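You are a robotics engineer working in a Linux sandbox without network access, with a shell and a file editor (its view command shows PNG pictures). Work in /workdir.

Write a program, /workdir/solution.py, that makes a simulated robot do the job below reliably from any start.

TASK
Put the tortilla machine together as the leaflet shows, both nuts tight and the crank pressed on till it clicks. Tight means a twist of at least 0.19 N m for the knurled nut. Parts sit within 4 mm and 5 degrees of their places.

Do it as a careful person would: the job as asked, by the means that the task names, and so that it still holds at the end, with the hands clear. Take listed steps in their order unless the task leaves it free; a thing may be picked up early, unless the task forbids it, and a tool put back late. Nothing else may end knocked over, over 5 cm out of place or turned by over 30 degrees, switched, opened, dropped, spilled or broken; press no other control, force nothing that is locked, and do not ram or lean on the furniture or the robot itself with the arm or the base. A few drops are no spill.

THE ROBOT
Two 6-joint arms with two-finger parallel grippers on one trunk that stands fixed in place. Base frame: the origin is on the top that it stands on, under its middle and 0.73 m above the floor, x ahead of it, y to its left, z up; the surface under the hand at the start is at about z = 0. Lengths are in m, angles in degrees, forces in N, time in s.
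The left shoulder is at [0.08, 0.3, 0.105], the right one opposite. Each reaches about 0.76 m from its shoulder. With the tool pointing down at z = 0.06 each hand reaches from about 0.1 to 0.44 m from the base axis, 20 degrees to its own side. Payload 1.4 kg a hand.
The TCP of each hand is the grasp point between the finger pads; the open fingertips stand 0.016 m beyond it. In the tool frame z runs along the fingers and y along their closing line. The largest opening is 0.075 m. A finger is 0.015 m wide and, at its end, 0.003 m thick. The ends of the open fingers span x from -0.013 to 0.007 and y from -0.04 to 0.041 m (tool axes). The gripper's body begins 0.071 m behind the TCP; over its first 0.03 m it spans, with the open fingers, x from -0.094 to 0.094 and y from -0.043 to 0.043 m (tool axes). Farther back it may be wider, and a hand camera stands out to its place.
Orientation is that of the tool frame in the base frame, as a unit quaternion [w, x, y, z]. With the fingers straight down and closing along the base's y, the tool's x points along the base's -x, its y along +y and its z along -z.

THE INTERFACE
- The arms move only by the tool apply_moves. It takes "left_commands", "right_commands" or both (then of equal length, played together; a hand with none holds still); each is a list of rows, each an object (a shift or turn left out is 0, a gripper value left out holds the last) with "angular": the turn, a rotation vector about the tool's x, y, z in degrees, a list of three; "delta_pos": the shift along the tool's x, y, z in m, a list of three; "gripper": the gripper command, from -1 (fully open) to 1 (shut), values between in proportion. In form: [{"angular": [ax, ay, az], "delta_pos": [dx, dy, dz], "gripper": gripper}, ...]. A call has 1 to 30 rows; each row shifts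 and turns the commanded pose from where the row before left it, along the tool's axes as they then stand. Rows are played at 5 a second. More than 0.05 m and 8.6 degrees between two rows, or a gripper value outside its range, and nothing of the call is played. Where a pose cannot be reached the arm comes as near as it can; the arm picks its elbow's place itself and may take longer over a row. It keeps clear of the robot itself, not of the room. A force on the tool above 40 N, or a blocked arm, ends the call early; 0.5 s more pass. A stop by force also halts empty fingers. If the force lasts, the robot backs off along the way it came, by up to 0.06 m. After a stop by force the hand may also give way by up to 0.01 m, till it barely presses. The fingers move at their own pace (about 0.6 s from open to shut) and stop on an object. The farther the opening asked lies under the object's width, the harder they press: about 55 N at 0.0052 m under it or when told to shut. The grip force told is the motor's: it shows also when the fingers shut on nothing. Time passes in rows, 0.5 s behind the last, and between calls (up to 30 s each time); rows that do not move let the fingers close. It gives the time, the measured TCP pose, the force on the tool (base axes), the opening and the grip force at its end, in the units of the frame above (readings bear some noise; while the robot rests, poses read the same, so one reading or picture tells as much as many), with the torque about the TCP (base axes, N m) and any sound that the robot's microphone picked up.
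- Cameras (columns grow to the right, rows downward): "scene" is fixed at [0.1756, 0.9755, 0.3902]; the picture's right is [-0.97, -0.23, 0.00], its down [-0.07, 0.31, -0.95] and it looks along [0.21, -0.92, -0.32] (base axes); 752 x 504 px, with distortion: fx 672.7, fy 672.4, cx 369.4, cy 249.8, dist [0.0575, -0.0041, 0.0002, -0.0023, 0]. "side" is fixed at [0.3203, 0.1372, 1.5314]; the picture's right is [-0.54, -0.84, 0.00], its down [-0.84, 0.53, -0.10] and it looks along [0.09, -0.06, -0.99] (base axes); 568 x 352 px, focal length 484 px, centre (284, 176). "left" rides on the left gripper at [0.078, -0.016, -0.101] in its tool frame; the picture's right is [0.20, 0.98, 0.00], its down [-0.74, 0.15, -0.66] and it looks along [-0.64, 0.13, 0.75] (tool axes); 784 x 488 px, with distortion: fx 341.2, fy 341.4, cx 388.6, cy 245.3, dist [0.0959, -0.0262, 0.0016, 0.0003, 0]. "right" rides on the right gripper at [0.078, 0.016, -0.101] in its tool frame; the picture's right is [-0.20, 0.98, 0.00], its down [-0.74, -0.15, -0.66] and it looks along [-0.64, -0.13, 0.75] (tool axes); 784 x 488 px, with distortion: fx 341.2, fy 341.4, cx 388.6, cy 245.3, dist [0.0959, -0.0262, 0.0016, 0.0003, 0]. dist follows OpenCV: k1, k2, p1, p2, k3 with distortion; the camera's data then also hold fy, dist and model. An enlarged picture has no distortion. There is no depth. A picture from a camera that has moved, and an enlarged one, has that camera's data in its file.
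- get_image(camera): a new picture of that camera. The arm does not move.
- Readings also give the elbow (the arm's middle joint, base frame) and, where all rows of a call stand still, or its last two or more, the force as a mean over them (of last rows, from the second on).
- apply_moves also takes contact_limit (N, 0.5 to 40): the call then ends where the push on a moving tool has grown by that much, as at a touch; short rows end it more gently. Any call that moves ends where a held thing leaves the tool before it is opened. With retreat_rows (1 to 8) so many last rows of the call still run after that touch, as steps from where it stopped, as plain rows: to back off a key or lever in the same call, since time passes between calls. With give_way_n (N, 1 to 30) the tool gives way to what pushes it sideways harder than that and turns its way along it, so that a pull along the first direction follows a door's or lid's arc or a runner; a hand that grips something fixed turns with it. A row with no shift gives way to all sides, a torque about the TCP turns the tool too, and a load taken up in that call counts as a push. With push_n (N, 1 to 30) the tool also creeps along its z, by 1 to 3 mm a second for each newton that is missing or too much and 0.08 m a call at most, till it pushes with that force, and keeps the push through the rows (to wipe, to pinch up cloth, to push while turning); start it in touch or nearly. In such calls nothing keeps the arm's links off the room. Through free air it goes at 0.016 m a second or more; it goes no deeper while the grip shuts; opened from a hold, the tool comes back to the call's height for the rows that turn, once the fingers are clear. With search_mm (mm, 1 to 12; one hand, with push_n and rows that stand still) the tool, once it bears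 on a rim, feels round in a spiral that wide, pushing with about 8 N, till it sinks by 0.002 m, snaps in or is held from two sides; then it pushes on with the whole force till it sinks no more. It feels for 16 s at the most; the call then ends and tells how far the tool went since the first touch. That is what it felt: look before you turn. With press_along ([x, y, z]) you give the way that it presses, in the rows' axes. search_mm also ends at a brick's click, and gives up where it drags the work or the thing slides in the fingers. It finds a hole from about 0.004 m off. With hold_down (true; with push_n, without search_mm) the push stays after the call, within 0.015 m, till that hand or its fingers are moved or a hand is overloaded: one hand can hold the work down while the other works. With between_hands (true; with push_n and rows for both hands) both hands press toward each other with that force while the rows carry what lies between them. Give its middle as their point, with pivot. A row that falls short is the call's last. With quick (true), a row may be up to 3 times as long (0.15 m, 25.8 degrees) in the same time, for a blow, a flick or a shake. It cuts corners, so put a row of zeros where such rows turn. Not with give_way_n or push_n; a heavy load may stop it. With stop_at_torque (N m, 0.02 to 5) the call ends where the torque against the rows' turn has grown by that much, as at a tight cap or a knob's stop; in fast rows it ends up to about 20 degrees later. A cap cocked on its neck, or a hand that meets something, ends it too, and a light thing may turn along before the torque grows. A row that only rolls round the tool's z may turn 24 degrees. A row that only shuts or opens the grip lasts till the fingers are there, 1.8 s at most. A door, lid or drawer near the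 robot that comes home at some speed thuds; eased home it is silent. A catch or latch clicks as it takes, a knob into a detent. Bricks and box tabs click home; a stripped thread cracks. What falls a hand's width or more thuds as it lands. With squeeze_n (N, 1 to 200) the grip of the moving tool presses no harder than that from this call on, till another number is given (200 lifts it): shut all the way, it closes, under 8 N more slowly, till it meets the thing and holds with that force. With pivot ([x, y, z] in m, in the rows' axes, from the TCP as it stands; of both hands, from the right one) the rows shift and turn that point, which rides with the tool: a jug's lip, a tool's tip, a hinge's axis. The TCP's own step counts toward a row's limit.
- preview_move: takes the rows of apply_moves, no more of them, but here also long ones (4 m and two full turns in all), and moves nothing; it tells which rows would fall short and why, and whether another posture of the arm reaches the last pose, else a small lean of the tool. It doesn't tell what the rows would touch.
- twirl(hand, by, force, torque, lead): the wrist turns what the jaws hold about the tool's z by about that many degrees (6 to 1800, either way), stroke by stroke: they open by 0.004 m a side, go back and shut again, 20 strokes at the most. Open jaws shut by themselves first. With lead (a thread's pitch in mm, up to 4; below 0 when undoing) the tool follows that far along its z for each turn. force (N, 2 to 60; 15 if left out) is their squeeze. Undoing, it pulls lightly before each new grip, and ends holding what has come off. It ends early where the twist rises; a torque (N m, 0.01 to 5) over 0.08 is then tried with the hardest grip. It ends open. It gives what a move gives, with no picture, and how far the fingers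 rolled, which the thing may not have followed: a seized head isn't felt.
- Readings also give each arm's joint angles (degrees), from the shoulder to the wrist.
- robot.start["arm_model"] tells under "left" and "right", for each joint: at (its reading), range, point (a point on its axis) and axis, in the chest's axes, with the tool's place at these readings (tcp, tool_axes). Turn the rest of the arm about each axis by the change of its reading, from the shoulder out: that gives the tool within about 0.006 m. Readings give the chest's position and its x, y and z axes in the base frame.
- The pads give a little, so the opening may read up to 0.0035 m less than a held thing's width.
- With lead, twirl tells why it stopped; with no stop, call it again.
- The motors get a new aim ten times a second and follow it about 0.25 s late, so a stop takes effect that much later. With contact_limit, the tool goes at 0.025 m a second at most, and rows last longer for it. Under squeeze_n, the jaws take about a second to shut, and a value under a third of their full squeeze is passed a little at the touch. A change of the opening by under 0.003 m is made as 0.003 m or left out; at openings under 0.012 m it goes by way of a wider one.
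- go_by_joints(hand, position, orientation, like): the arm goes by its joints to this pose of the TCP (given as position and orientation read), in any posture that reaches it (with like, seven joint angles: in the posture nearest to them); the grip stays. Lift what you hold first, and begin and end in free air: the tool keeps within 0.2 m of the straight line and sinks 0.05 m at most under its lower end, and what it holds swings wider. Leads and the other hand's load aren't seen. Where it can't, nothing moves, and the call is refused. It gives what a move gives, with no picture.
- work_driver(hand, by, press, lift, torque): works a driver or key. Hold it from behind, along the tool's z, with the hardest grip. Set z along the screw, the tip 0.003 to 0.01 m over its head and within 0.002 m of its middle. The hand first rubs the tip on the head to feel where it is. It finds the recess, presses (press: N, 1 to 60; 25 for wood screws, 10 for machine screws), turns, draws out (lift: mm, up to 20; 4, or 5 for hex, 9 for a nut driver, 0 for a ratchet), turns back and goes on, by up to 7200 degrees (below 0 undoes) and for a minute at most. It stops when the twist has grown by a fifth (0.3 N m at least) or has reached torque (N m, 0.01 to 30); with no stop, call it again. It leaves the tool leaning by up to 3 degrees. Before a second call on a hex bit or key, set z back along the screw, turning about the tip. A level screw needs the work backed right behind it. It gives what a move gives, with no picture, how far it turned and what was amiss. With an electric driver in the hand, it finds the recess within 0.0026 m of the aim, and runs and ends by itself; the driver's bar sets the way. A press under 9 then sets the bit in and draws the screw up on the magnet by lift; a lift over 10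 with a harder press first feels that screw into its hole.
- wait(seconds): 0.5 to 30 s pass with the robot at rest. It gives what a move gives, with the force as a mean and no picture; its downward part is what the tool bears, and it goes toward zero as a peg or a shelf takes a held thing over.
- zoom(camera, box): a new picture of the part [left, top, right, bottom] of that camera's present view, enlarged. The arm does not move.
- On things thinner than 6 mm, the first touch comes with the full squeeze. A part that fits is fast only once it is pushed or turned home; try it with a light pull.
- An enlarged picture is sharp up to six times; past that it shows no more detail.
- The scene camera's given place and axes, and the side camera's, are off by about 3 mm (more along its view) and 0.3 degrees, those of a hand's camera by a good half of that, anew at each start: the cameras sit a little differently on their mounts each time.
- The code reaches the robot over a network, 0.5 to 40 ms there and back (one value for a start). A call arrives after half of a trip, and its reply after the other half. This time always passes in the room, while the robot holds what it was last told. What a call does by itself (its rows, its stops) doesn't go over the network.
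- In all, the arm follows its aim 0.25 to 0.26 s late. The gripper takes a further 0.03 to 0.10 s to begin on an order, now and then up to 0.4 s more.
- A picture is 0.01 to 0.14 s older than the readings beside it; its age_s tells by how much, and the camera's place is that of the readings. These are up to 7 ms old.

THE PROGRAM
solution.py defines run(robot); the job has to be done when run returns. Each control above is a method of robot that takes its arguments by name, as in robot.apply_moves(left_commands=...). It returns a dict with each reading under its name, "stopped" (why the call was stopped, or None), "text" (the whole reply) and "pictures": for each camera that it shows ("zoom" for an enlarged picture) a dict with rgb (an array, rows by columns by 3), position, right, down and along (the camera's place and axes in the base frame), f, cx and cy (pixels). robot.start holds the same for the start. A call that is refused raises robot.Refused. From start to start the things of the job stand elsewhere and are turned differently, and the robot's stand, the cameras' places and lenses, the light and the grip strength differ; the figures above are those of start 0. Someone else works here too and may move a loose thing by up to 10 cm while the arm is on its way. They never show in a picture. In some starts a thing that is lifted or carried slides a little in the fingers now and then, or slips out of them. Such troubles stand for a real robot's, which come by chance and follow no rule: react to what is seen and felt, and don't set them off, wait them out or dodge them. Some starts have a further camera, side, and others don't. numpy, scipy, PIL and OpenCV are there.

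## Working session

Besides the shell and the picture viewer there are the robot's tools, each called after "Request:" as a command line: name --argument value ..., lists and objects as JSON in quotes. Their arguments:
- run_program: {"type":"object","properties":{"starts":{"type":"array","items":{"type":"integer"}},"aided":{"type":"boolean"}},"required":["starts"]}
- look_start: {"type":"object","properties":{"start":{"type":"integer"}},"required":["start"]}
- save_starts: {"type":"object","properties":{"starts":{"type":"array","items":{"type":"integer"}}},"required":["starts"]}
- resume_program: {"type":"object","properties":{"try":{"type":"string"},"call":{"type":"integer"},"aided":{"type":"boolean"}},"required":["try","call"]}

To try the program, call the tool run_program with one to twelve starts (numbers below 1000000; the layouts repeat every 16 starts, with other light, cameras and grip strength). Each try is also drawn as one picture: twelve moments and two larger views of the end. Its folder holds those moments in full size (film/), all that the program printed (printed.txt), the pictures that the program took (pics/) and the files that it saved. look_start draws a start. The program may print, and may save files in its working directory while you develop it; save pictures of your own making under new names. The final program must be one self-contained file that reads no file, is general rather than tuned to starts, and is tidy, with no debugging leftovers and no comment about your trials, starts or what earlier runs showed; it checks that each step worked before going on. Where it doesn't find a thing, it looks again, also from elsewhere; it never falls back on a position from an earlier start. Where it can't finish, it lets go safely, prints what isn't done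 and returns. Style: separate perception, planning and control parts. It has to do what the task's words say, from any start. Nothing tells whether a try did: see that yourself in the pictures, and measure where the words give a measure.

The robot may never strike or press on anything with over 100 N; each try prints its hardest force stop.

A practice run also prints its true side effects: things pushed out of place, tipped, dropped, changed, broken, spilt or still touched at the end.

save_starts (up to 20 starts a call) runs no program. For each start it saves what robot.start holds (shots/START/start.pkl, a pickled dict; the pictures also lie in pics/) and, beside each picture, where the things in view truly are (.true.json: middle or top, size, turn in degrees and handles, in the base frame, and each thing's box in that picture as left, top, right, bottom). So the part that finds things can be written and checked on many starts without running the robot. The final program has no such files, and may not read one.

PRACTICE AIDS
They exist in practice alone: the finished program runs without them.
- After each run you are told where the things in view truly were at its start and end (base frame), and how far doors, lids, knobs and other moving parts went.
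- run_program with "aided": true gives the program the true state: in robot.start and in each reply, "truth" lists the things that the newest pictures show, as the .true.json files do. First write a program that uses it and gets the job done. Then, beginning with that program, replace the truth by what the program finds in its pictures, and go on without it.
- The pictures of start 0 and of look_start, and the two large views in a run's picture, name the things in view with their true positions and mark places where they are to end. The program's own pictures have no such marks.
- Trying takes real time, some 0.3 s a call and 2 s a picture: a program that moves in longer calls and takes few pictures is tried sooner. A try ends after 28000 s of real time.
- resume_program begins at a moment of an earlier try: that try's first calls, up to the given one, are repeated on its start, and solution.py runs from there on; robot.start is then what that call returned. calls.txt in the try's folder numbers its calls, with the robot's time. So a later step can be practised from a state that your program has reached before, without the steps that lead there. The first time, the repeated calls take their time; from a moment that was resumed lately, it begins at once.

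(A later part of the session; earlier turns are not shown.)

View /workdir/runs/002_start1/pics/000_scene.png

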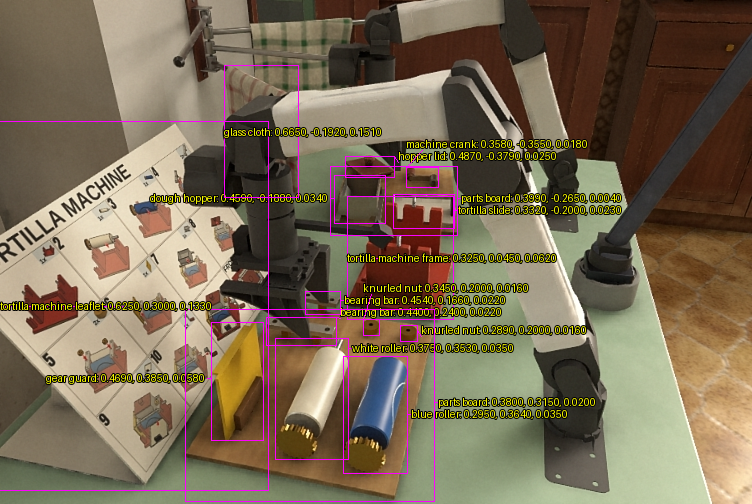

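View /workdir/runs/002_start1/pics/000_side.png

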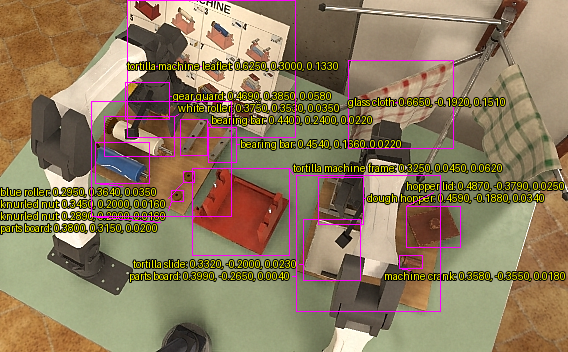

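```bash
cd /workdir; cat > tab.py <<'E'
import json,glob,pickle,collections,sys
T=collections.defaultdict(list)
for s in range(16):
    seen={}
    for f in sorted(glob.glob(f'shots/{s}/pics/*.true.json')):
        for t in json.load(open(f))['things']:
            seen[(t['name'],tuple(t['centre']))]=t
    for (n,c),t in seen.items():
        T[n].append((s,t))
for n,l in T.items():
    print('==',n)
    for s,t in l:
        print(s,t['centre'],t.get('size'),t.get('yaw'),t.get('tilt'),t.get('foot_top_z'), {k:v for k,v in t.items() if k not in ('name','centre','size','yaw','tilt','foot_top_z','box','corners','own_corners')})
for s in range(16):
    d=pickle.load(open(f'shots/{s}/start.pkl','rb'))
    print(s,d['left_position'],d['right_position'],d['chest position'],[(k,v['position'].round(2).tolist(),v['f'],v['rgb'].shape[:2]) for k,v in d['pictures'].items() if k in('scene','side','left')])
E
python3 tab.py
```

```text
== tortilla machine frame
0 [0.325, 0.045, 0.062] [0.184, 0.15, 0.123] -90.0 0 [0.0, 0.123] {}
1 [0.325, 0.045, 0.062] [0.184, 0.15, 0.123] -90.0 0 [0.0, 0.123] {}
2 [0.325, 0.145, 0.062] [0.184, 0.15, 0.123] -90.0 0 [0.0, 0.123] {}
3 [0.325, 0.095, 0.062] [0.184, 0.15, 0.123] -90.0 0 [0.0, 0.123] {}
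4 [0.325, -0.005, 0.062] [0.184, 0.15, 0.123] -90.0 0 [0.0, 0.123] {}
5 [0.325, 0.045, 0.062] [0.184, 0.15, 0.123] -90.0 0 [0.0, 0.123] {}
6 [0.325, -0.055, 0.062] [0.184, 0.15, 0.123] -90.0 0 [0.0, 0.123] {}
7 [0.325, 0.045, 0.062] [0.184, 0.15, 0.123] -90.0 0 [0.0, 0.123] {}
8 [0.325, 0.045, 0.062] [0.184, 0.15, 0.123] -90.0 0 [0.0, 0.123] {}
9 [0.325, 0.045, 0.062] [0.184, 0.15, 0.123] -90.0 0 [0.0, 0.123] {}
10 [0.325, 0.045, 0.062] [0.184, 0.15, 0.123] -90.0 0 [0.0, 0.123] {}
11 [0.325, 0.145, 0.062] [0.184, 0.15, 0.123] -90.0 0 [0.0, 0.123] {}
12 [0.325, 0.145, 0.062] [0.184, 0.15, 0.123] -90.0 0 [0.0, 0.123] {}
13 [0.325, 0.045, 0.062] [0.184, 0.15, 0.123] -90.0 0 [0.0, 0.123] {}
14 [0.325, -0.055, 0.062] [0.184, 0.15, 0.123] -90.0 0 [0.0, 0.123] {}
15 [0.325, -0.005, 0.062] [0.184, 0.15, 0.123] -90.0 0 [0.0, 0.123] {}
== white roller
0 [0.375, 0.353, 0.035] [0.046, 0.046, 0.186] -180.0 90 [0.012, 0.058] {}
1 [0.375, 0.353, 0.035] [0.046, 0.046, 0.186] -180.0 90 [0.012, 0.058] {}
2 [0.375, 0.453, 0.035] [0.046, 0.046, 0.186] -180.0 90 [0.012, 0.058] {}
3 [0.379, 0.415, 0.035] [0.046, 0.046, 0.186] -179.0 90 [0.012, 0.058] {}
4 [0.375, 0.303, 0.035] [0.046, 0.046, 0.186] -180.0 90 [0.012, 0.058] {}
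5 [0.375, 0.353, 0.035] [0.046, 0.046, 0.186] -180.0 90 [0.012, 0.058] {}
6 [0.375, 0.253, 0.035] [0.046, 0.046, 0.186] -180.0 90 [0.012, 0.058] {}
7 [0.375, 0.353, 0.035] [0.046, 0.046, 0.186] -180.0 90 [0.012, 0.058] {}
8 [0.375, 0.353, 0.035] [0.046, 0.046, 0.186] -180.0 90 [0.012, 0.058] {}
9 [0.375, 0.353, 0.035] [0.046, 0.046, 0.186] -180.0 90 [0.012, 0.058] {}
10 [0.375, 0.353, 0.035] [0.046, 0.046, 0.186] -180.0 90 [0.012, 0.058] {}
11 [0.375, 0.453, 0.035] [0.046, 0.046, 0.186] -180.0 90 [0.012, 0.058] {}
12 [0.375, 0.453, 0.035] [0.046, 0.046, 0.186] -180.0 90 [0.012, 0.058] {}
13 [0.375, 0.353, 0.035] [0.046, 0.046, 0.186] -180.0 90 [0.012, 0.058] {}
14 [0.375, 0.253, 0.035] [0.046, 0.046, 0.186] -180.0 90 [0.012, 0.058] {}
15 [0.379, 0.322, 0.035] [0.046, 0.046, 0.186] -179.0 90 [0.012, 0.058] {}
== blue roller
0 [0.295, 0.364, 0.035] [0.046, 0.046, 0.164] -180.0 90 [0.012, 0.058] {}
1 [0.295, 0.364, 0.035] [0.046, 0.046, 0.164] -180.0 90 [0.012, 0.058] {}
2 [0.295, 0.464, 0.035] [0.046, 0.046, 0.164] -180.0 90 [0.012, 0.058] {}
3 [0.299, 0.425, 0.035] [0.046, 0.046, 0.164] -179.0 90 [0.012, 0.058] {}
4 [0.295, 0.314, 0.035] [0.046, 0.046, 0.164] -180.0 90 [0.012, 0.058] {}
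5 [0.295, 0.364, 0.035] [0.046, 0.046, 0.164] -180.0 90 [0.012, 0.058] {}
6 [0.295, 0.264, 0.035] [0.046, 0.046, 0.164] -180.0 90 [0.012, 0.058] {}
7 [0.295, 0.364, 0.035] [0.046, 0.046, 0.164] -180.0 90 [0.012, 0.058] {}
8 [0.295, 0.364, 0.035] [0.046, 0.046, 0.164] -180.0 90 [0.012, 0.058] {}
9 [0.295, 0.364, 0.035] [0.046, 0.046, 0.164] -180.0 90 [0.012, 0.058] {}
10 [0.295, 0.364, 0.035] [0.046, 0.046, 0.164] -180.0 90 [0.012, 0.058] {}
11 [0.295, 0.464, 0.035] [0.046, 0.046, 0.164] -180.0 90 [0.012, 0.058] {}
12 [0.295, 0.464, 0.035] [0.046, 0.046, 0.164] -180.0 90 [0.012, 0.058] {}
13 [0.295, 0.364, 0.035] [0.046, 0.046, 0.164] -180.0 90 [0.012, 0.058] {}
14 [0.295, 0.264, 0.035] [0.046, 0.046, 0.164] -180.0 90 [0.012, 0.058] {}
15 [0.299, 0.332, 0.035] [0.046, 0.046, 0.164] -179.0 90 [0.012, 0.058] {}
== bearing bar
0 [0.446, 0.171, 0.018] [0.018, 0.1, 0.027] 153.0 10 [-0.004, 0.04] {}
0 [0.432, 0.434, 0.022] [0.018, 0.1, 0.027] -174.0 0 [0.008, 0.035] {}
1 [0.44, 0.24, 0.022] [0.018, 0.1, 0.027] -90.0 0 [0.008, 0.035] {}
1 [0.454, 0.166, 0.022] [0.018, 0.1, 0.027] 86.0 0 [0.008, 0.035] {}
2 [0.44, 0.34, 0.022] [0.018, 0.1, 0.027] -90.0 0 [0.008, 0.035] {}
2 [0.44, 0.288, 0.022] [0.018, 0.1, 0.027] -90.0 0 [0.008, 0.035] {}
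3 [0.437, 0.335, 0.022] [0.018, 0.1, 0.027] 5.0 0 [0.008, 0.035] {}
3 [0.447, 0.251, 0.022] [0.018, 0.1, 0.027] -89.0 0 [0.008, 0.035] {}
4 [0.44, 0.19, 0.022] [0.018, 0.1, 0.027] -90.0 0 [0.008, 0.035] {}
4 [0.44, 0.138, 0.022] [0.018, 0.1, 0.027] -90.0 0 [0.008, 0.035] {}
5 [0.44, 0.24, 0.022] [0.018, 0.1, 0.027] -90.0 0 [0.008, 0.035] {}
5 [0.44, 0.188, 0.022] [0.018, 0.1, 0.027] -90.0 0 [0.008, 0.035] {}
6 [0.44, 0.14, 0.022] [0.018, 0.1, 0.027] -90.0 0 [0.008, 0.035] {}
6 [0.463, 0.06, 0.018] [0.018, 0.1, 0.027] -37.0 10 [-0.004, 0.04] {}
7 [0.44, 0.24, 0.022] [0.018, 0.1, 0.027] -90.0 0 [0.008, 0.035] {}
7 [0.44, 0.188, 0.022] [0.018, 0.1, 0.027] -90.0 0 [0.008, 0.035] {}
8 [0.44, 0.24, 0.022] [0.018, 0.1, 0.027] -90.0 0 [0.008, 0.035] {}
8 [0.44, 0.188, 0.022] [0.018, 0.1, 0.027] -90.0 0 [0.008, 0.035] {}
9 [0.427, 0.308, 0.022] [0.018, 0.1, 0.027] -1.0 0 [0.008, 0.035] {}
9 [0.44, 0.188, 0.022] [0.018, 0.1, 0.027] -90.0 0 [0.008, 0.035] {}
10 [0.44, 0.24, 0.022] [0.018, 0.1, 0.027] -90.0 0 [0.008, 0.035] {}
10 [0.44, 0.188, 0.022] [0.018, 0.1, 0.027] -90.0 0 [0.008, 0.035] {}
11 [0.44, 0.34, 0.022] [0.018, 0.1, 0.027] -90.0 0 [0.008, 0.035] {}
11 [0.418, 0.282, 0.022] [0.018, 0.1, 0.027] 60.0 0 [0.008, 0.035] {}
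12 [0.44, 0.34, 0.022] [0.018, 0.1, 0.027] -90.0 0 [0.008, 0.035] {}
12 [0.44, 0.288, 0.022] [0.018, 0.1, 0.027] -90.0 0 [0.008, 0.035] {}
13 [0.44, 0.24, 0.022] [0.018, 0.1, 0.027] -90.0 0 [0.008, 0.035] {}
13 [0.434, 0.314, 0.022] [0.018, 0.1, 0.027] 1.0 0 [0.008, 0.035] {}
14 [0.44, 0.14, 0.022] [0.018, 0.1, 0.027] -90.0 0 [0.008, 0.035] {}
14 [0.44, 0.088, 0.022] [0.018, 0.1, 0.027] -90.0 0 [0.008, 0.035] {}
15 [0.445, 0.209, 0.022] [0.018, 0.1, 0.027] -90.0 0 [0.008, 0.035] {}
15 [0.451, 0.128, 0.018] [0.018, 0.1, 0.027] -28.0 10 [-0.004, 0.04] {}
== gear guard
0 [0.469, 0.385, 0.058] [0.012, 0.106, 0.099] 0.0 0 [0.008, 0.107] {}
1 [0.469, 0.385, 0.058] [0.012, 0.106, 0.099] 0.0 0 [0.008, 0.107] {}
2 [0.469, 0.485, 0.058] [0.012, 0.106, 0.099] 0.0 0 [0.008, 0.107] {}
3 [0.473, 0.449, 0.058] [0.012, 0.106, 0.099] 1.0 0 [0.008, 0.107] {}
4 [0.469, 0.335, 0.058] [0.012, 0.106, 0.099] 0.0 0 [0.008, 0.107] {}
5 [0.469, 0.385, 0.058] [0.012, 0.106, 0.099] 0.0 0 [0.008, 0.107] {}
6 [0.469, 0.285, 0.058] [0.012, 0.106, 0.099] 0.0 0 [0.008, 0.107] {}
7 [0.469, 0.385, 0.058] [0.012, 0.106, 0.099] 0.0 0 [0.008, 0.107] {}
8 [0.469, 0.385, 0.058] [0.012, 0.106, 0.099] 0.0 0 [0.008, 0.107] {}
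9 [0.469, 0.385, 0.058] [0.012, 0.106, 0.099] 0.0 0 [0.008, 0.107] {}
10 [0.469, 0.385, 0.058] [0.012, 0.106, 0.099] 0.0 0 [0.008, 0.107] {}
11 [0.469, 0.485, 0.058] [0.012, 0.106, 0.099] 0.0 0 [0.008, 0.107] {}
12 [0.469, 0.485, 0.058] [0.012, 0.106, 0.099] 0.0 0 [0.008, 0.107] {}
13 [0.469, 0.385, 0.058] [0.012, 0.106, 0.099] 0.0 0 [0.008, 0.107] {}
14 [0.469, 0.285, 0.058] [0.012, 0.106, 0.099] 0.0 0 [0.008, 0.107] {}
15 [0.473, 0.354, 0.058] [0.012, 0.106, 0.099] 0.0 0 [0.008, 0.107] {}
== dough hopper
0 [0.494, -0.234, 0.032] [0.148, 0.09, 0.052] -93.0 2 [0.004, 0.06] {}
1 [0.459, -0.188, 0.034] [0.148, 0.09, 0.052] -81.0 0 [0.008, 0.06] {}
2 [0.439, -0.089, 0.034] [0.148, 0.09, 0.052] -85.0 0 [0.008, 0.06] {}
3 [0.446, -0.174, 0.034] [0.148, 0.09, 0.052] -87.0 0 [0.008, 0.06] {}
4 [0.471, -0.251, 0.034] [0.148, 0.09, 0.052] -96.0 0 [0.008, 0.06] {}
5 [0.485, -0.192, 0.034] [0.148, 0.09, 0.052] -98.0 0 [0.008, 0.06] {}
6 [0.509, -0.26, 0.033] [0.148, 0.09, 0.052] 93.0 2 [0.005, 0.06] {}
7 [0.474, -0.188, 0.034] [0.148, 0.09, 0.052] -101.0 0 [0.008, 0.06] {}
8 [0.475, -0.177, 0.034] [0.148, 0.09, 0.052] -95.0 0 [0.008, 0.06] {}
9 [0.471, -0.13, 0.033] [0.148, 0.09, 0.052] 92.0 1 [0.005, 0.06] {}
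10 [0.475, -0.2, 0.034] [0.148, 0.09, 0.052] -101.0 0 [0.008, 0.06] {}
11 [0.483, -0.015, 0.031] [0.148, 0.09, 0.052] -114.0 4 [0.0, 0.063] {}
12 [0.476, -0.136, 0.034] [0.148, 0.09, 0.052] -92.0 0 [0.008, 0.06] {}
13 [0.483, -0.208, 0.034] [0.148, 0.09, 0.052] -93.0 0 [0.008, 0.06] {}
14 [0.467, -0.298, 0.033] [0.148, 0.09, 0.052] -120.0 1 [0.005, 0.06] {}
15 [0.476, -0.215, 0.034] [0.148, 0.09, 0.052] -84.0 0 [0.008, 0.06] {}
== hopper lid
0 [0.462, -0.392, 0.025] [0.104, 0.076, 0.034] -128.0 0 [0.008, 0.042] {}
1 [0.487, -0.379, 0.025] [0.104, 0.076, 0.034] -48.0 0 [0.008, 0.042] {}
2 [0.515, -0.275, 0.024] [0.104, 0.076, 0.034] -19.0 8 [-0.001, 0.05] {}
3 [0.472, -0.38, 0.025] [0.104, 0.076, 0.034] -22.0 0 [0.008, 0.042] {}
4 [0.431, -0.46, 0.025] [0.104, 0.076, 0.034] 90.0 0 [0.008, 0.042] {}
5 [0.51, -0.352, 0.025] [0.104, 0.076, 0.034] 50.0 0 [0.008, 0.042] {}
6 [0.488, -0.516, 0.025] [0.104, 0.076, 0.034] 171.0 0 [0.008, 0.042] {}
7 [0.502, -0.361, 0.024] [0.104, 0.076, 0.034] -110.0 11 [-0.001, 0.05] {}
8 [0.506, -0.371, 0.025] [0.104, 0.076, 0.034] -35.0 0 [0.008, 0.042] {}
9 [0.497, -0.362, 0.025] [0.104, 0.076, 0.034] 48.0 0 [0.008, 0.042] {}
10 [0.488, -0.421, 0.025] [0.104, 0.076, 0.034] 137.0 0 [0.008, 0.042] {}
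11 [0.458, -0.304, 0.025] [0.104, 0.076, 0.034] 176.0 0 [0.008, 0.042] {}
12 [0.438, -0.308, 0.025] [0.104, 0.076, 0.034] -96.0 0 [0.008, 0.042] {}
13 [0.509, -0.354, 0.025] [0.104, 0.076, 0.034] -99.0 0 [0.008, 0.042] {}
14 [0.472, -0.505, 0.025] [0.104, 0.076, 0.034] -83.0 0 [0.008, 0.042] {}
15 [0.503, -0.422, 0.025] [0.104, 0.076, 0.034] -77.0 0 [0.008, 0.042] {}
== tortilla slide
0 [0.323, -0.198, 0.023] [0.121, 0.124, 0.03] -94.0 0 [0.008, 0.038] {}
1 [0.332, -0.2, 0.023] [0.121, 0.124, 0.03] -81.0 0 [0.008, 0.038] {}
2 [0.312, -0.092, 0.023] [0.121, 0.124, 0.03] -85.0 0 [0.008, 0.038] {}
3 [0.319, -0.174, 0.023] [0.121, 0.124, 0.03] -87.0 0 [0.008, 0.038] {}
4 [0.345, -0.23, 0.023] [0.121, 0.124, 0.03] -96.0 0 [0.008, 0.038] {}
5 [0.36, -0.167, 0.023] [0.121, 0.124, 0.03] -98.0 0 [0.008, 0.038] {}
6 [0.353, -0.321, 0.023] [0.121, 0.124, 0.03] -82.0 0 [0.008, 0.038] {}
7 [0.351, -0.158, 0.023] [0.121, 0.124, 0.03] -101.0 0 [0.008, 0.038] {}
8 [0.349, -0.159, 0.023] [0.121, 0.124, 0.03] -95.0 0 [0.008, 0.038] {}
9 [0.332, -0.172, 0.023] [0.121, 0.124, 0.03] -92.0 0 [0.008, 0.038] {}
10 [0.351, -0.17, 0.023] [0.121, 0.124, 0.03] -101.0 0 [0.008, 0.038] {}
11 [0.323, -0.1, 0.023] [0.121, 0.124, 0.03] -90.0 0 [0.008, 0.038] {}
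12 [0.349, -0.125, 0.023] [0.121, 0.124, 0.03] -92.0 0 [0.008, 0.038] {}
13 [0.356, -0.193, 0.023] [0.121, 0.124, 0.03] -93.0 0 [0.008, 0.038] {}
14 [0.317, -0.356, 0.023] [0.121, 0.124, 0.03] -83.0 0 [0.008, 0.038] {}
15 [0.349, -0.221, 0.023] [0.121, 0.124, 0.03] -84.0 0 [0.008, 0.038] {}
== knurled nut
0 [0.436, 0.292, 0.016] [0.025, 0.025, 0.015] 30.0 0 [0.008, 0.023] {}
0 [0.289, 0.2, 0.016] [0.025, 0.025, 0.015] -90.0 0 [0.008, 0.023] {}
1 [0.345, 0.2, 0.016] [0.025, 0.025, 0.015] -90.0 0 [0.008, 0.023] {}
1 [0.289, 0.2, 0.016] [0.025, 0.025, 0.015] -90.0 0 [0.008, 0.023] {}
2 [0.345, 0.3, 0.016] [0.025, 0.025, 0.015] -90.0 0 [0.008, 0.023] {}
2 [0.227, 0.408, 0.008] [0.025, 0.025, 0.015] 83.0 0 [0.0, 0.015] {}
3 [0.352, 0.262, 0.016] [0.025, 0.025, 0.015] -89.0 0 [0.008, 0.023] {}
3 [0.296, 0.261, 0.016] [0.025, 0.025, 0.015] -89.0 0 [0.008, 0.023] {}
4 [0.446, 0.249, 0.016] [0.025, 0.025, 0.015] 143.0 0 [0.008, 0.023] {}
4 [0.236, 0.229, 0.008] [0.025, 0.025, 0.015] -120.0 0 [0.0, 0.015] {}
5 [0.345, 0.2, 0.016] [0.025, 0.025, 0.015] -90.0 0 [0.008, 0.023] {}
5 [0.289, 0.2, 0.016] [0.025, 0.025, 0.015] -90.0 0 [0.008, 0.023] {}
6 [0.428, 0.274, 0.016] [0.025, 0.025, 0.015] 168.0 0 [0.008, 0.023] {}
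6 [0.289, 0.1, 0.016] [0.025, 0.025, 0.015] -90.0 0 [0.008, 0.023] {}
7 [0.464, 0.287, 0.016] [0.025, 0.025, 0.015] -69.0 0 [0.008, 0.023] {}
7 [0.289, 0.2, 0.016] [0.025, 0.025, 0.015] -90.0 0 [0.008, 0.023] {}
8 [0.345, 0.2, 0.016] [0.025, 0.025, 0.015] -90.0 0 [0.008, 0.023] {}
8 [0.289, 0.2, 0.016] [0.025, 0.025, 0.015] -90.0 0 [0.008, 0.023] {}
9 [0.469, 0.279, 0.016] [0.025, 0.025, 0.015] 105.0 0 [0.008, 0.023] {}
9 [0.289, 0.2, 0.016] [0.025, 0.025, 0.015] -90.0 0 [0.008, 0.023] {}
10 [0.456, 0.287, 0.016] [0.025, 0.025, 0.015] 112.0 0 [0.008, 0.023] {}
10 [0.157, 0.163, 0.008] [0.025, 0.025, 0.015] -97.0 0 [0.0, 0.015] {}
11 [0.345, 0.3, 0.016] [0.025, 0.025, 0.015] -90.0 0 [0.008, 0.023] {}
11 [0.289, 0.3, 0.016] [0.025, 0.025, 0.015] -90.0 0 [0.008, 0.023] {}
12 [0.427, 0.387, 0.016] [0.025, 0.025, 0.015] 108.0 0 [0.008, 0.023] {}
12 [0.289, 0.3, 0.016] [0.025, 0.025, 0.015] -90.0 0 [0.008, 0.023] {}
13 [0.488, 0.306, 0.016] [0.025, 0.025, 0.015] 176.0 0 [0.008, 0.023] {}
13 [0.221, 0.301, 0.008] [0.025, 0.025, 0.015] -158.0 0 [0.0, 0.015] {}
14 [0.446, 0.198, 0.016] [0.025, 0.025, 0.015] -121.0 0 [0.008, 0.023] {}
15 [0.386, 0.126, 0.011] [0.025, 0.025, 0.015] -175.0 57 [-0.007, 0.029] {}
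15 [0.294, 0.168, 0.016] [0.025, 0.025, 0.015] -90.0 0 [0.008, 0.023] {}
== machine crank
0 [0.315, -0.356, 0.018] [0.072, 0.02, 0.066] -4.0 90 [0.008, 0.028] {}
1 [0.358, -0.355, 0.018] [0.072, 0.02, 0.066] 9.0 90 [0.008, 0.028] {}
2 [0.327, -0.249, 0.018] [0.072, 0.02, 0.066] 5.0 90 [0.008, 0.028] {}
3 [0.33, -0.331, 0.018] [0.072, 0.02, 0.066] 3.0 90 [0.008, 0.028] {}
4 [0.331, -0.387, 0.018] [0.072, 0.02, 0.066] -6.0 90 [0.008, 0.028] {}
5 [0.342, -0.324, 0.018] [0.072, 0.02, 0.066] -8.0 90 [0.008, 0.028] {}
6 [0.378, -0.478, 0.018] [0.072, 0.02, 0.066] 8.0 90 [0.008, 0.028] {}
7 [0.324, -0.314, 0.018] [0.072, 0.02, 0.066] -11.0 90 [0.008, 0.028] {}
8 [0.338, -0.316, 0.018] [0.072, 0.02, 0.066] -5.0 90 [0.008, 0.028] {}
9 [0.329, -0.33, 0.018] [0.072, 0.02, 0.066] -2.0 90 [0.008, 0.028] {}
10 [0.325, -0.325, 0.018] [0.072, 0.02, 0.066] -11.0 90 [0.008, 0.028] {}
11 [0.326, -0.258, 0.018] [0.072, 0.02, 0.066] 0.0 90 [0.008, 0.028] {}
12 [0.348, -0.284, 0.018] [0.072, 0.02, 0.066] -2.0 90 [0.008, 0.028] {}
13 [0.35, -0.351, 0.018] [0.072, 0.02, 0.066] -3.0 90 [0.008, 0.028] {}
14 [0.34, -0.513, 0.018] [0.072, 0.02, 0.066] 7.0 90 [0.008, 0.028] {}
15 [0.369, -0.378, 0.018] [0.072, 0.02, 0.066] 6.0 90 [0.008, 0.028] {}
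== parts board
0 [0.38, 0.315, 0.02] [0.3, 0.25, 0.039] -90.0 0 [0.0, 0.039] {}
0 [0.375, -0.277, 0.004] [0.3, 0.25, 0.008] -94.0 0 [0.0, 0.008] {}
1 [0.38, 0.315, 0.02] [0.3, 0.25, 0.039] -90.0 0 [0.0, 0.039] {}
1 [0.399, -0.265, 0.004] [0.3, 0.25, 0.008] -81.0 0 [0.0, 0.008] {}
2 [0.374, -0.162, 0.004] [0.3, 0.25, 0.008] -85.0 0 [0.0, 0.008] {}
2 [0.38, 0.415, 0.02] [0.3, 0.25, 0.039] -90.0 0 [0.0, 0.039] {}
3 [0.38, -0.246, 0.004] [0.3, 0.25, 0.008] -87.0 0 [0.0, 0.008] {}
3 [0.385, 0.377, 0.02] [0.3, 0.25, 0.039] -89.0 0 [0.0, 0.039] {}
4 [0.38, 0.265, 0.02] [0.3, 0.25, 0.039] -90.0 0 [0.0, 0.039] {}
4 [0.393, -0.31, 0.004] [0.3, 0.25, 0.008] -96.0 0 [0.0, 0.008] {}
5 [0.38, 0.315, 0.02] [0.3, 0.25, 0.039] -90.0 0 [0.0, 0.039] {}
5 [0.406, -0.249, 0.004] [0.3, 0.25, 0.008] -98.0 0 [0.0, 0.008] {}
6 [0.38, 0.215, 0.02] [0.3, 0.25, 0.039] -90.0 0 [0.0, 0.039] {}
6 [0.42, -0.388, 0.004] [0.3, 0.25, 0.008] -82.0 0 [0.0, 0.008] {}
7 [0.38, 0.315, 0.02] [0.3, 0.25, 0.039] -90.0 0 [0.0, 0.039] {}
7 [0.393, -0.242, 0.004] [0.3, 0.25, 0.008] -101.0 0 [0.0, 0.008] {}
8 [0.38, 0.315, 0.02] [0.3, 0.25, 0.039] -90.0 0 [0.0, 0.039] {}
8 [0.399, -0.239, 0.004] [0.3, 0.25, 0.008] -95.0 0 [0.0, 0.008] {}
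9 [0.38, 0.315, 0.02] [0.3, 0.25, 0.039] -90.0 0 [0.0, 0.039] {}
9 [0.386, -0.249, 0.004] [0.3, 0.25, 0.008] -92.0 0 [0.0, 0.008] {}
10 [0.38, 0.315, 0.02] [0.3, 0.25, 0.039] -90.0 0 [0.0, 0.039] {}
10 [0.393, -0.254, 0.004] [0.3, 0.25, 0.008] -101.0 0 [0.0, 0.008] {}
11 [0.38, 0.415, 0.02] [0.3, 0.25, 0.039] -90.0 0 [0.0, 0.039] {}
11 [0.38, -0.175, 0.004] [0.3, 0.25, 0.008] -90.0 0 [0.0, 0.008] {}
12 [0.404, -0.202, 0.004] [0.3, 0.25, 0.008] -92.0 0 [0.0, 0.008] {}
12 [0.38, 0.415, 0.02] [0.3, 0.25, 0.039] -90.0 0 [0.0, 0.039] {}
13 [0.38, 0.315, 0.02] [0.3, 0.25, 0.039] -90.0 0 [0.0, 0.039] {}
13 [0.409, -0.272, 0.004] [0.3, 0.25, 0.008] -93.0 0 [0.0, 0.008] {}
14 [0.38, 0.215, 0.02] [0.3, 0.25, 0.039] -90.0 0 [0.0, 0.039] {}
14 [0.383, -0.424, 0.004] [0.3, 0.25, 0.008] -83.0 0 [0.0, 0.008] {}
15 [0.384, 0.284, 0.02] [0.3, 0.25, 0.039] -90.0 0 [0.0, 0.039] {}
15 [0.414, -0.29, 0.004] [0.3, 0.25, 0.008] -84.0 0 [0.0, 0.008] {}
== tortilla machine leaflet
0 [0.625, 0.3, 0.133] [0.42, 0.193, 0.265] -90.0 0 [0.0, 0.265] {}
1 [0.625, 0.3, 0.133] [0.42, 0.193, 0.265] -90.0 0 [0.0, 0.265] {}
3 [0.625, 0.35, 0.133] [0.42, 0.193, 0.265] -90.0 0 [0.0, 0.265] {}
4 [0.62, 0.242, 0.133] [0.42, 0.193, 0.265] -90.0 0 [0.0, 0.265] {}
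5 [0.625, 0.3, 0.133] [0.42, 0.193, 0.265] -90.0 0 [0.0, 0.265] {}
6 [0.623, 0.184, 0.133] [0.42, 0.193, 0.265] -90.0 0 [0.0, 0.265] {}
7 [0.621, 0.288, 0.133] [0.42, 0.193, 0.265] -90.0 0 [0.0, 0.265] {}
8 [0.625, 0.3, 0.133] [0.42, 0.193, 0.265] -90.0 0 [0.0, 0.265] {}
9 [0.621, 0.279, 0.133] [0.42, 0.193, 0.265] -91.0 0 [0.0, 0.265] {}
10 [0.618, 0.294, 0.133] [0.42, 0.193, 0.265] -90.0 0 [0.0, 0.265] {}
11 [0.619, 0.388, 0.133] [0.42, 0.193, 0.265] -90.0 0 [0.0, 0.265] {}
12 [0.623, 0.414, 0.133] [0.42, 0.193, 0.265] -89.0 0 [0.0, 0.265] {}
13 [0.625, 0.3, 0.133] [0.42, 0.193, 0.265] -90.0 0 [0.0, 0.265] {}
14 [0.62, 0.156, 0.133] [0.42, 0.193, 0.265] -91.0 0 [0.0, 0.265] {}
15 [0.625, 0.25, 0.133] [0.42, 0.193, 0.265] -90.0 0 [0.0, 0.265] {}
== glass cloth
0 [0.665, -0.192, 0.151] None None None None {'top_z': 0.261, 'lies_open': 0.13}
1 [0.665, -0.192, 0.151] None None None None {'top_z': 0.261, 'lies_open': 0.13}
4 [0.665, -0.242, 0.151] None None None None {'top_z': 0.261, 'lies_open': 0.13}
5 [0.665, -0.192, 0.151] None None None None {'top_z': 0.261, 'lies_open': 0.13}
6 [0.665, -0.292, 0.151] None None None None {'top_z': 0.261, 'lies_open': 0.13}
7 [0.665, -0.192, 0.151] None None None None {'top_z': 0.261, 'lies_open': 0.13}
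8 [0.665, -0.192, 0.151] None None None None {'top_z': 0.261, 'lies_open': 0.13}
9 [0.665, -0.192, 0.151] None None None None {'top_z': 0.261, 'lies_open': 0.13}
10 [0.665, -0.192, 0.151] None None None None {'top_z': 0.261, 'lies_open': 0.13}
13 [0.665, -0.192, 0.151] None None None None {'top_z': 0.261, 'lies_open': 0.13}
14 [0.665, -0.292, 0.151] None None None None {'top_z': 0.261, 'lies_open': 0.13}
15 [0.665, -0.242, 0.151] None None None None {'top_z': 0.261, 'lies_open': 0.13}
== pot cloth
2 [0.656, -0.334, 0.222] None None None None {'top_z': 0.321, 'lies_open': 0.14}
3 [0.656, -0.384, 0.222] None None None None {'top_z': 0.321, 'lies_open': 0.14}
11 [0.656, -0.334, 0.222] None None None None {'top_z': 0.321, 'lies_open': 0.14}
12 [0.656, -0.334, 0.222] None None None None {'top_z': 0.321, 'lies_open': 0.14}
== second towel arm
2 [0.657, -0.206, 0.28] None None None None {'handles': [[0.5, -0.192, 0.28]], 'moves': 'turns', 'axis': [0.0, 0.0, 1.0], 'pivot': [0.819, -0.22, 0.28], 'now': 77.0, 'shut_open': [0.0, 122.0]}
14 [0.657, -0.406, 0.28] None None None None {'handles': [[0.5, -0.392, 0.28]], 'moves': 'turns', 'axis': [0.0, 0.0, 1.0], 'pivot': [0.819, -0.42, 0.28], 'now': 77.0, 'shut_open': [0.0, 122.0]}
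0 [0.3965, 0.2966, 0.1107] [0.3875, -0.2208, 0.1185] [0.0001, -0.0002, 0.105] [('scene', [0.18, 0.98, 0.39], 672.7, (504, 752)), ('left', [0.32, 0.28, 0.21], 341.2, (488, 784)), ('side', [0.32, 0.14, 1.53], 483.6, (352, 568))]
1 [0.3975, 0.2965, 0.1112] [0.3849, -0.2216, 0.1203] [-0.0, 0.0, 0.1049] [('scene', [0.18, 0.89, 0.58], 600.1, (504, 752)), ('left', [0.32, 0.28, 0.21], 341.2, (488, 784)), ('side', [0.02, -0.22, 1.1], 483.6, (352, 568))]
2 [0.2137, 0.6182, 0.1085] [0.3977, -0.2965, 0.1179] [-0.0001, -0.0001, 0.1052] [('scene', [-0.38, -0.89, 0.7], 672.7, (504, 752)), ('left', [0.14, 0.6, 0.21], 341.2, (488, 784)), ('side', [0.0, 0.12, 1.15], 483.6, (352, 568))]
3 [0.3972, 0.2967, 0.1096] [0.3972, -0.2965, 0.1182] [0.0001, -0.0, 0.105] [('scene', [0.12, 1.0, 0.36], 672.7, (504, 752)), ('left', [0.32, 0.28, 0.21], 341.2, (488, 784)), ('side', [0.01, 0.15, 1.14], 483.6, (352, 568))]
4 [0.3973, 0.297, 0.1076] [0.3982, -0.296, 0.117] [0.0, 0.0002, 0.1048] [('scene', [-0.84, 1.18, 0.57], 672.7, (504, 752)), ('left', [0.32, 0.28, 0.21], 341.2, (488, 784)), ('side', [0.03, 0.19, 1.09], 483.6, (352, 568))]
5 [0.3951, 0.2969, 0.1105] [0.3874, -0.2212, 0.1187] [0.0, -0.0001, 0.1051] [('scene', [-0.31, 0.71, 0.43], 672.7, (504, 752)), ('left', [0.32, 0.28, 0.21], 341.2, (488, 784)), ('side', [0.5, 0.12, 1.15], 411.5, (352, 568))]
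6 [0.3984, 0.2969, 0.1004] [0.397, -0.2968, 0.1181] [0.0001, -0.0001, 0.1051] [('scene', [0.04, -1.01, 0.46], 672.7, (504, 752)), ('left', [0.32, 0.28, 0.2], 341.2, (488, 784)), ('side', [-0.42, 1.18, 1.09], 483.6, (352, 568))]
7 [0.3964, 0.2966, 0.11] [0.3886, -0.2201, 0.118] [0.0001, 0.0002, 0.1049] [('scene', [-0.57, 0.91, 0.56], 672.7, (504, 752)), ('left', [0.32, 0.28, 0.21], 341.2, (488, 784)), ('side', [0.16, -0.32, 1.09], 470.5, (352, 568))]
8 [0.3961, 0.2967, 0.1093] [0.3869, -0.2207, 0.1183] [0.0001, -0.0, 0.105] [('scene', [0.12, 0.95, 0.34], 672.7, (504, 752)), ('left', [0.32, 0.28, 0.21], 341.2, (488, 784)), ('side', [0.55, 0.03, 1.15], 457.0, (352, 568))]
9 [0.3976, 0.2964, 0.1015] [0.3876, -0.2205, 0.1174] [0.0002, -0.0001, 0.1049] [('scene', [-0.34, 0.71, 0.37], 672.7, (504, 752)), ('left', [0.32, 0.28, 0.2], 341.2, (488, 784)), ('side', [0.32, -0.29, 1.12], 324.4, (352, 568))]
10 [0.3986, 0.2967, 0.109] [0.388, -0.2203, 0.1179] [-0.0001, -0.0002, 0.1049] [('scene', [-0.03, 1.27, 0.39], 672.7, (504, 752)), ('left', [0.32, 0.28, 0.21], 341.2, (488, 784)), ('side', [0.37, 0.07, 1.18], 446.6, (352, 568))]
11 [0.3986, 0.2967, 0.1113] [0.396, -0.2971, 0.1192] [0.0001, 0.0001, 0.1051] [('scene', [-0.35, 1.16, 0.59], 672.7, (504, 752)), ('left', [0.32, 0.28, 0.21], 341.2, (488, 784)), ('side', [0.2, -0.02, 1.5], 483.6, (352, 568))]
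12 [0.3987, 0.2963, 0.1082] [0.3979, -0.2967, 0.1175] [0.0, -0.0, 0.1049] [('scene', [0.14, 1.04, 0.44], 672.7, (504, 752)), ('left', [0.32, 0.28, 0.21], 341.2, (488, 784)), ('side', [0.33, 0.5, 1.47], 458.0, (352, 568))]
13 [0.3982, 0.2965, 0.1064] [0.3876, -0.2207, 0.1178] [-0.0, 0.0, 0.1051] [('scene', [-0.39, -0.99, 0.66], 672.7, (504, 752)), ('left', [0.32, 0.28, 0.21], 341.2, (488, 784)), ('side', [-0.13, -0.25, 1.4], 483.6, (352, 568))]
14 [0.3932, 0.2971, 0.103] [0.398, -0.2965, 0.1189] [-0.0001, 0.0002, 0.105] [('scene', [0.15, -1.03, 0.45], 672.7, (504, 752)), ('left', [0.32, 0.28, 0.21], 341.2, (488, 784)), ('side', [-0.43, 0.96, 0.44], 483.6, (352, 568))]
15 [0.3973, 0.297, 0.1116] [0.3964, -0.2967, 0.1202] [0.0, 0.0001, 0.1048] [('scene', [-0.58, 0.91, 0.47], 672.7, (504, 752)), ('left', [0.32, 0.28, 0.21], 341.2, (488, 784)), ('side', [-0.13, 0.24, 1.42], 483.6, (352, 568))]
```

```bash
cd /workdir; mkdir -p v; cat > sheet.py <<'E'
import pickle,numpy as np,cv2
for cam in ('scene','side'):
  for part in (0,1):
    ims=[]
    for s in range(part*8,part*8+8):
        d=pickle.load(open(f'shots/{s}/start.pkl','rb'))
        im=d['pictures'][cam]['rgb'][:,:,::-1].copy()
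        im=cv2.resize(im,(600,400),interpolation=cv2.INTER_AREA)
        cv2.putText(im,str(s),(5,25),0,0.8,(0,255,255),2)
        ims.append(im)
    ims.append(np.zeros_like(im))
    cv2.imwrite(f'v/{cam}{part}.jpg',np.vstack([np.hstack(ims[i*3:i*3+3]) for i in range(3)]))
E
python3 sheet.py
cat > solution.py <<'E'
import numpy as np
def run(robot):
    r=robot.zoom(camera='scene',box=[0,100,280,470])
    r=robot.zoom(camera='scene',box=[0,140,140,280])
    r=robot.zoom(camera='scene',box=[100,120,240,260])
    r=robot.zoom(camera='scene',box=[0,260,140,420])
    r=robot.zoom(camera='scene',box=[100,240,240,400])
    r=robot.zoom(camera='scene',box=[330,180,500,330])
    r=robot.zoom(camera='scene',box=[180,280,450,470])
    print(r['text']); print({k:(v if k!='rgb' else v.shape) for k,v in r['pictures']['zoom'].items()})
    print([a for a in dir(robot) if not a.startswith('_')])
E
```

```text
(no output)
```

Request:
run_program --starts '[0]'

```text
start 0: the program ran to its end; ended at 0 s after 7 calls; force stops 0; side effects: none; picture: runs/003_start0/film.png
truly, at the start (base frame, m): tortilla machine frame middle [0.325, 0.045, 0.062], turned -90.0 degrees; white roller middle [0.375, 0.353, 0.035], turned -180.0 degrees; blue roller middle [0.295, 0.364, 0.035], turned -180.0 degrees; bearing bar middle [0.446, 0.171, 0.018], turned 153.0 degrees; bearing bar middle [0.432, 0.434, 0.022], turned -174.0 degrees; gear guard middle [0.469, 0.385, 0.058], turned 0.0 degrees; dough hopper middle [0.494, -0.234, 0.032], turned -93.0 degrees; hopper lid middle [0.462, -0.392, 0.025], turned -128.0 degrees; tortilla slide middle [0.323, -0.198, 0.023], turned -94.0 degrees; knurled nut middle [0.436, 0.292, 0.016], turned 30.0 degrees;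 knurled nut middle [0.289, 0.2, 0.016], turned -90.0 degrees; machine crank middle [0.315, -0.356, 0.018], turned -4.0 degrees; parts board middle [0.38, 0.315, 0.02], turned -90.0 degrees; parts board middle [0.375, -0.277, 0.004], turned -94.0 degrees; tortilla machine leaflet middle [0.625, 0.3, 0.133], turned -90.0 degrees; glass cloth middle [0.665, -0.192, 0.151], its own corners [[0.763, -0.255, 0.049], [0.587, -0.117, 0.047], [0.576, -0.129, 0.05], [0.745, -0.27, 0.05]], 13% lying open
truly, at the end (base frame, m): tortilla machine frame middle [0.325, 0.045, 0.062], turned -90.0 degrees; white roller middle [0.375, 0.353, 0.035], turned -180.0 degrees; blue roller middle [0.295, 0.364, 0.035], turned -180.0 degrees; bearing bar middle [0.446, 0.171, 0.018], turned 153.0 degrees; bearing bar middle [0.432, 0.434, 0.022], turned -174.0 degrees; gear guard middle [0.469, 0.385, 0.058], turned 0.0 degrees; dough hopper middle [0.494, -0.234, 0.032], turned -93.0 degrees; hopper lid middle [0.462, -0.392, 0.025], turned -128.0 degrees; tortilla slide middle [0.323, -0.198, 0.023], turned -94.0 degrees; knurled nut middle [0.436, 0.292, 0.016], turned 30.0 degrees; knurled nut middle [0.289, 0.2, 0.016], turned -90.0 degrees; machine crank middle [0.315, -0.356, 0.018], turned -4.0 degrees; parts board middle [0.38, 0.315, 0.02], turned -90.0 degrees; parts board middle [0.375, -0.277, 0.004], turned -94.0 degrees; tortilla machine leaflet middle [0.625, 0.3, 0.133], turned -90.0 degrees; glass cloth middle [0.665, -0.192, 0.151], its own corners [[0.763, -0.255, 0.049], [0.587, -0.117, 0.047], [0.576, -0.129, 0.05], [0.745, -0.27, 0.05]], 13% lying open
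2.67 times; it has an f, cx and cy of its own
{'position': array([0.1756, 0.9755, 0.3902]), 'right': array([-0.9739, -0.227 ,  0.    ]), 'down': array([-0.0733,  0.3145, -0.9464]), 'along': array([ 0.2149, -0.9217, -0.3229]), 'f': 1793.8, 'cx': 519.4, 'cy': -80.2, 'age_s': 0.044, 'rgb': (503, 752, 3)}
['Refused', 'start']
```

View /workdir/v/scene0.jpg

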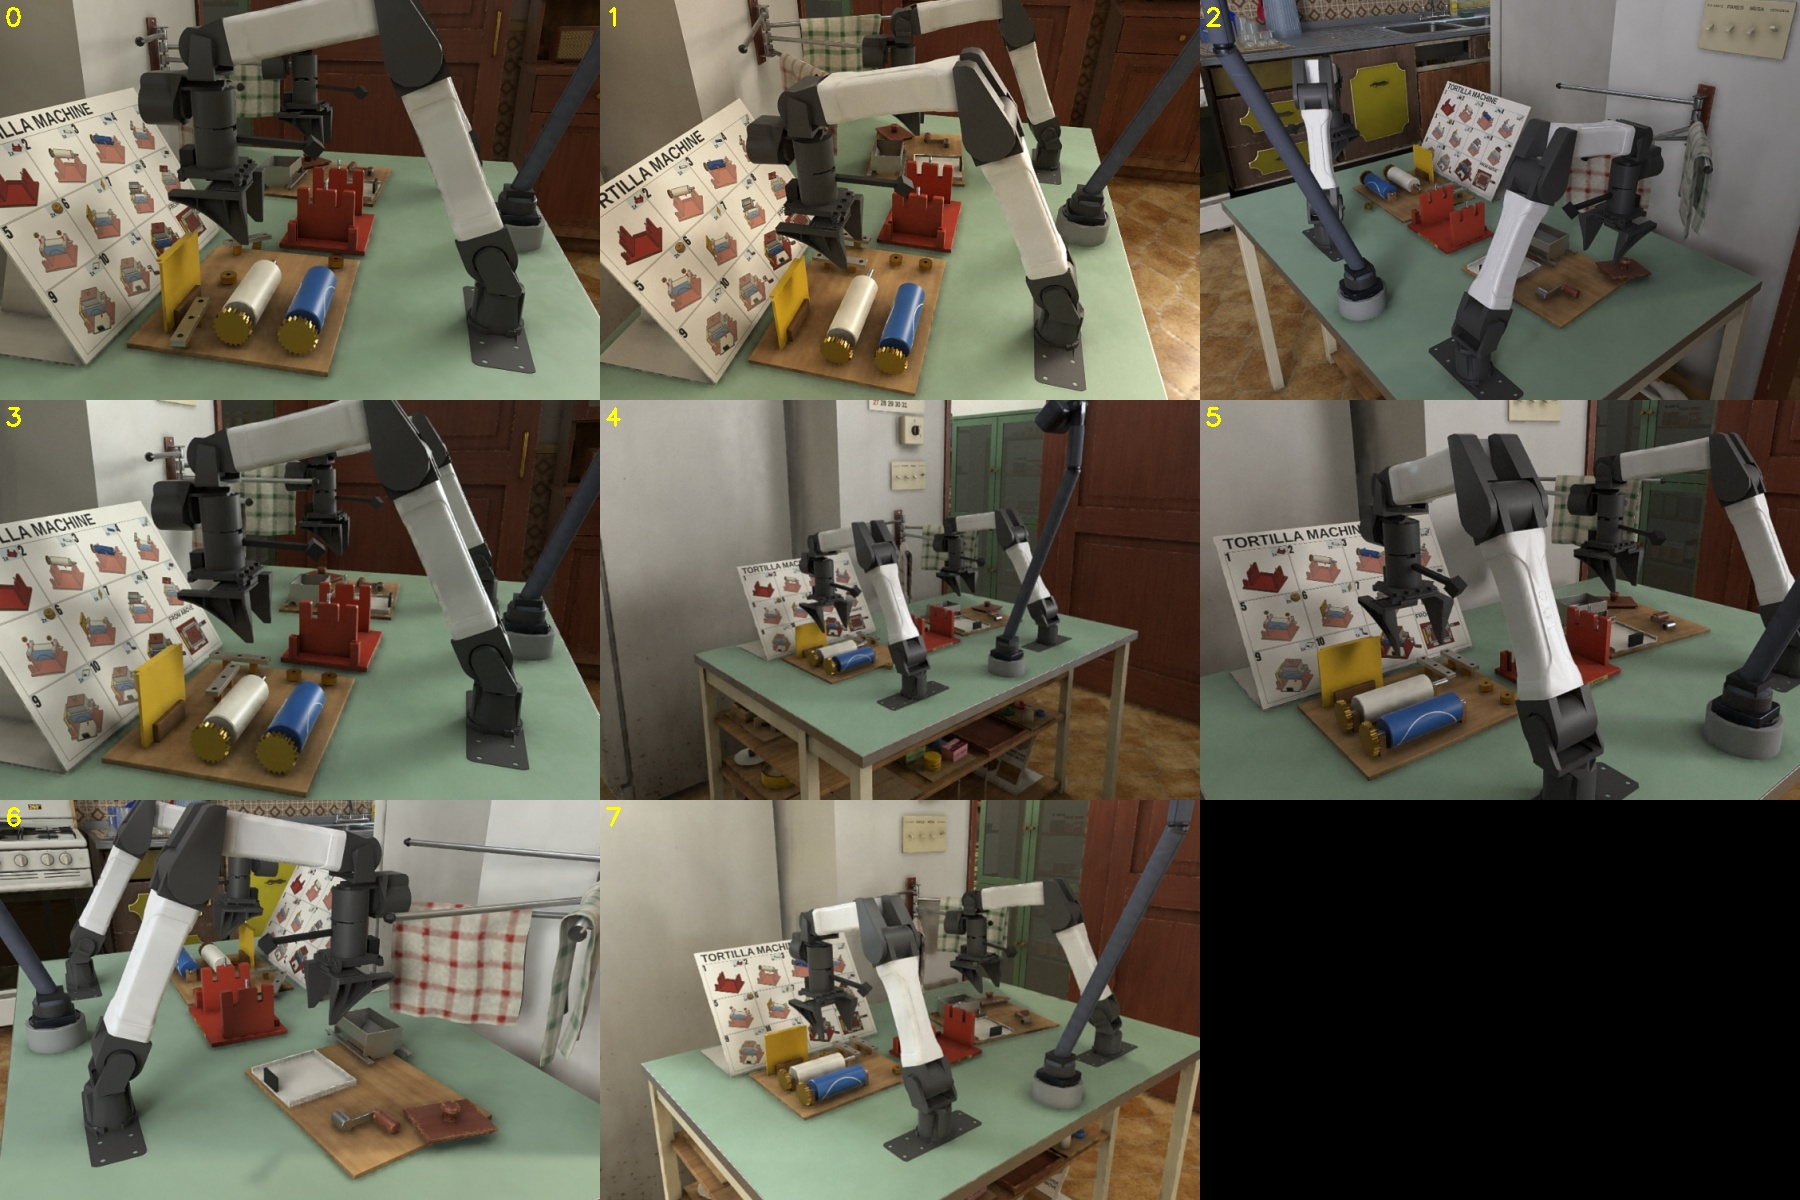

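```bash
cd /workdir; ls -R runs/003_start0; cat runs/003_start0/calls.txt
```

```text
runs/003_start0:
calls.txt
film
film.png
pics
printed.txt
solution.py

runs/003_start0/film:
00_0s.png
01_0s.png
02_0s.png
03_0s.png
04_0s.png
05_0s.png
06_0s.png
07_0s.png
08_0s.png
09_0s.png
10_0s.png
11_0s.png

runs/003_start0/pics:
000_left.json
000_left.png
000_right.json
000_right.png
000_scene.json
000_scene.png
000_side.json
000_side.png
001_zoom.json
001_zoom.png
002_zoom.json
002_zoom.png
003_zoom.json
003_zoom.png
004_zoom.json
004_zoom.png
005_zoom.json
005_zoom.png
006_zoom.json
006_zoom.png
007_zoom.json
007_zoom.png
1 0.1 s zoom
2 0.1 s zoom
3 0.1 s zoom
4 0.1 s zoom
5 0.1 s zoom
6 0.2 s zoom
7 0.2 s zoom
```

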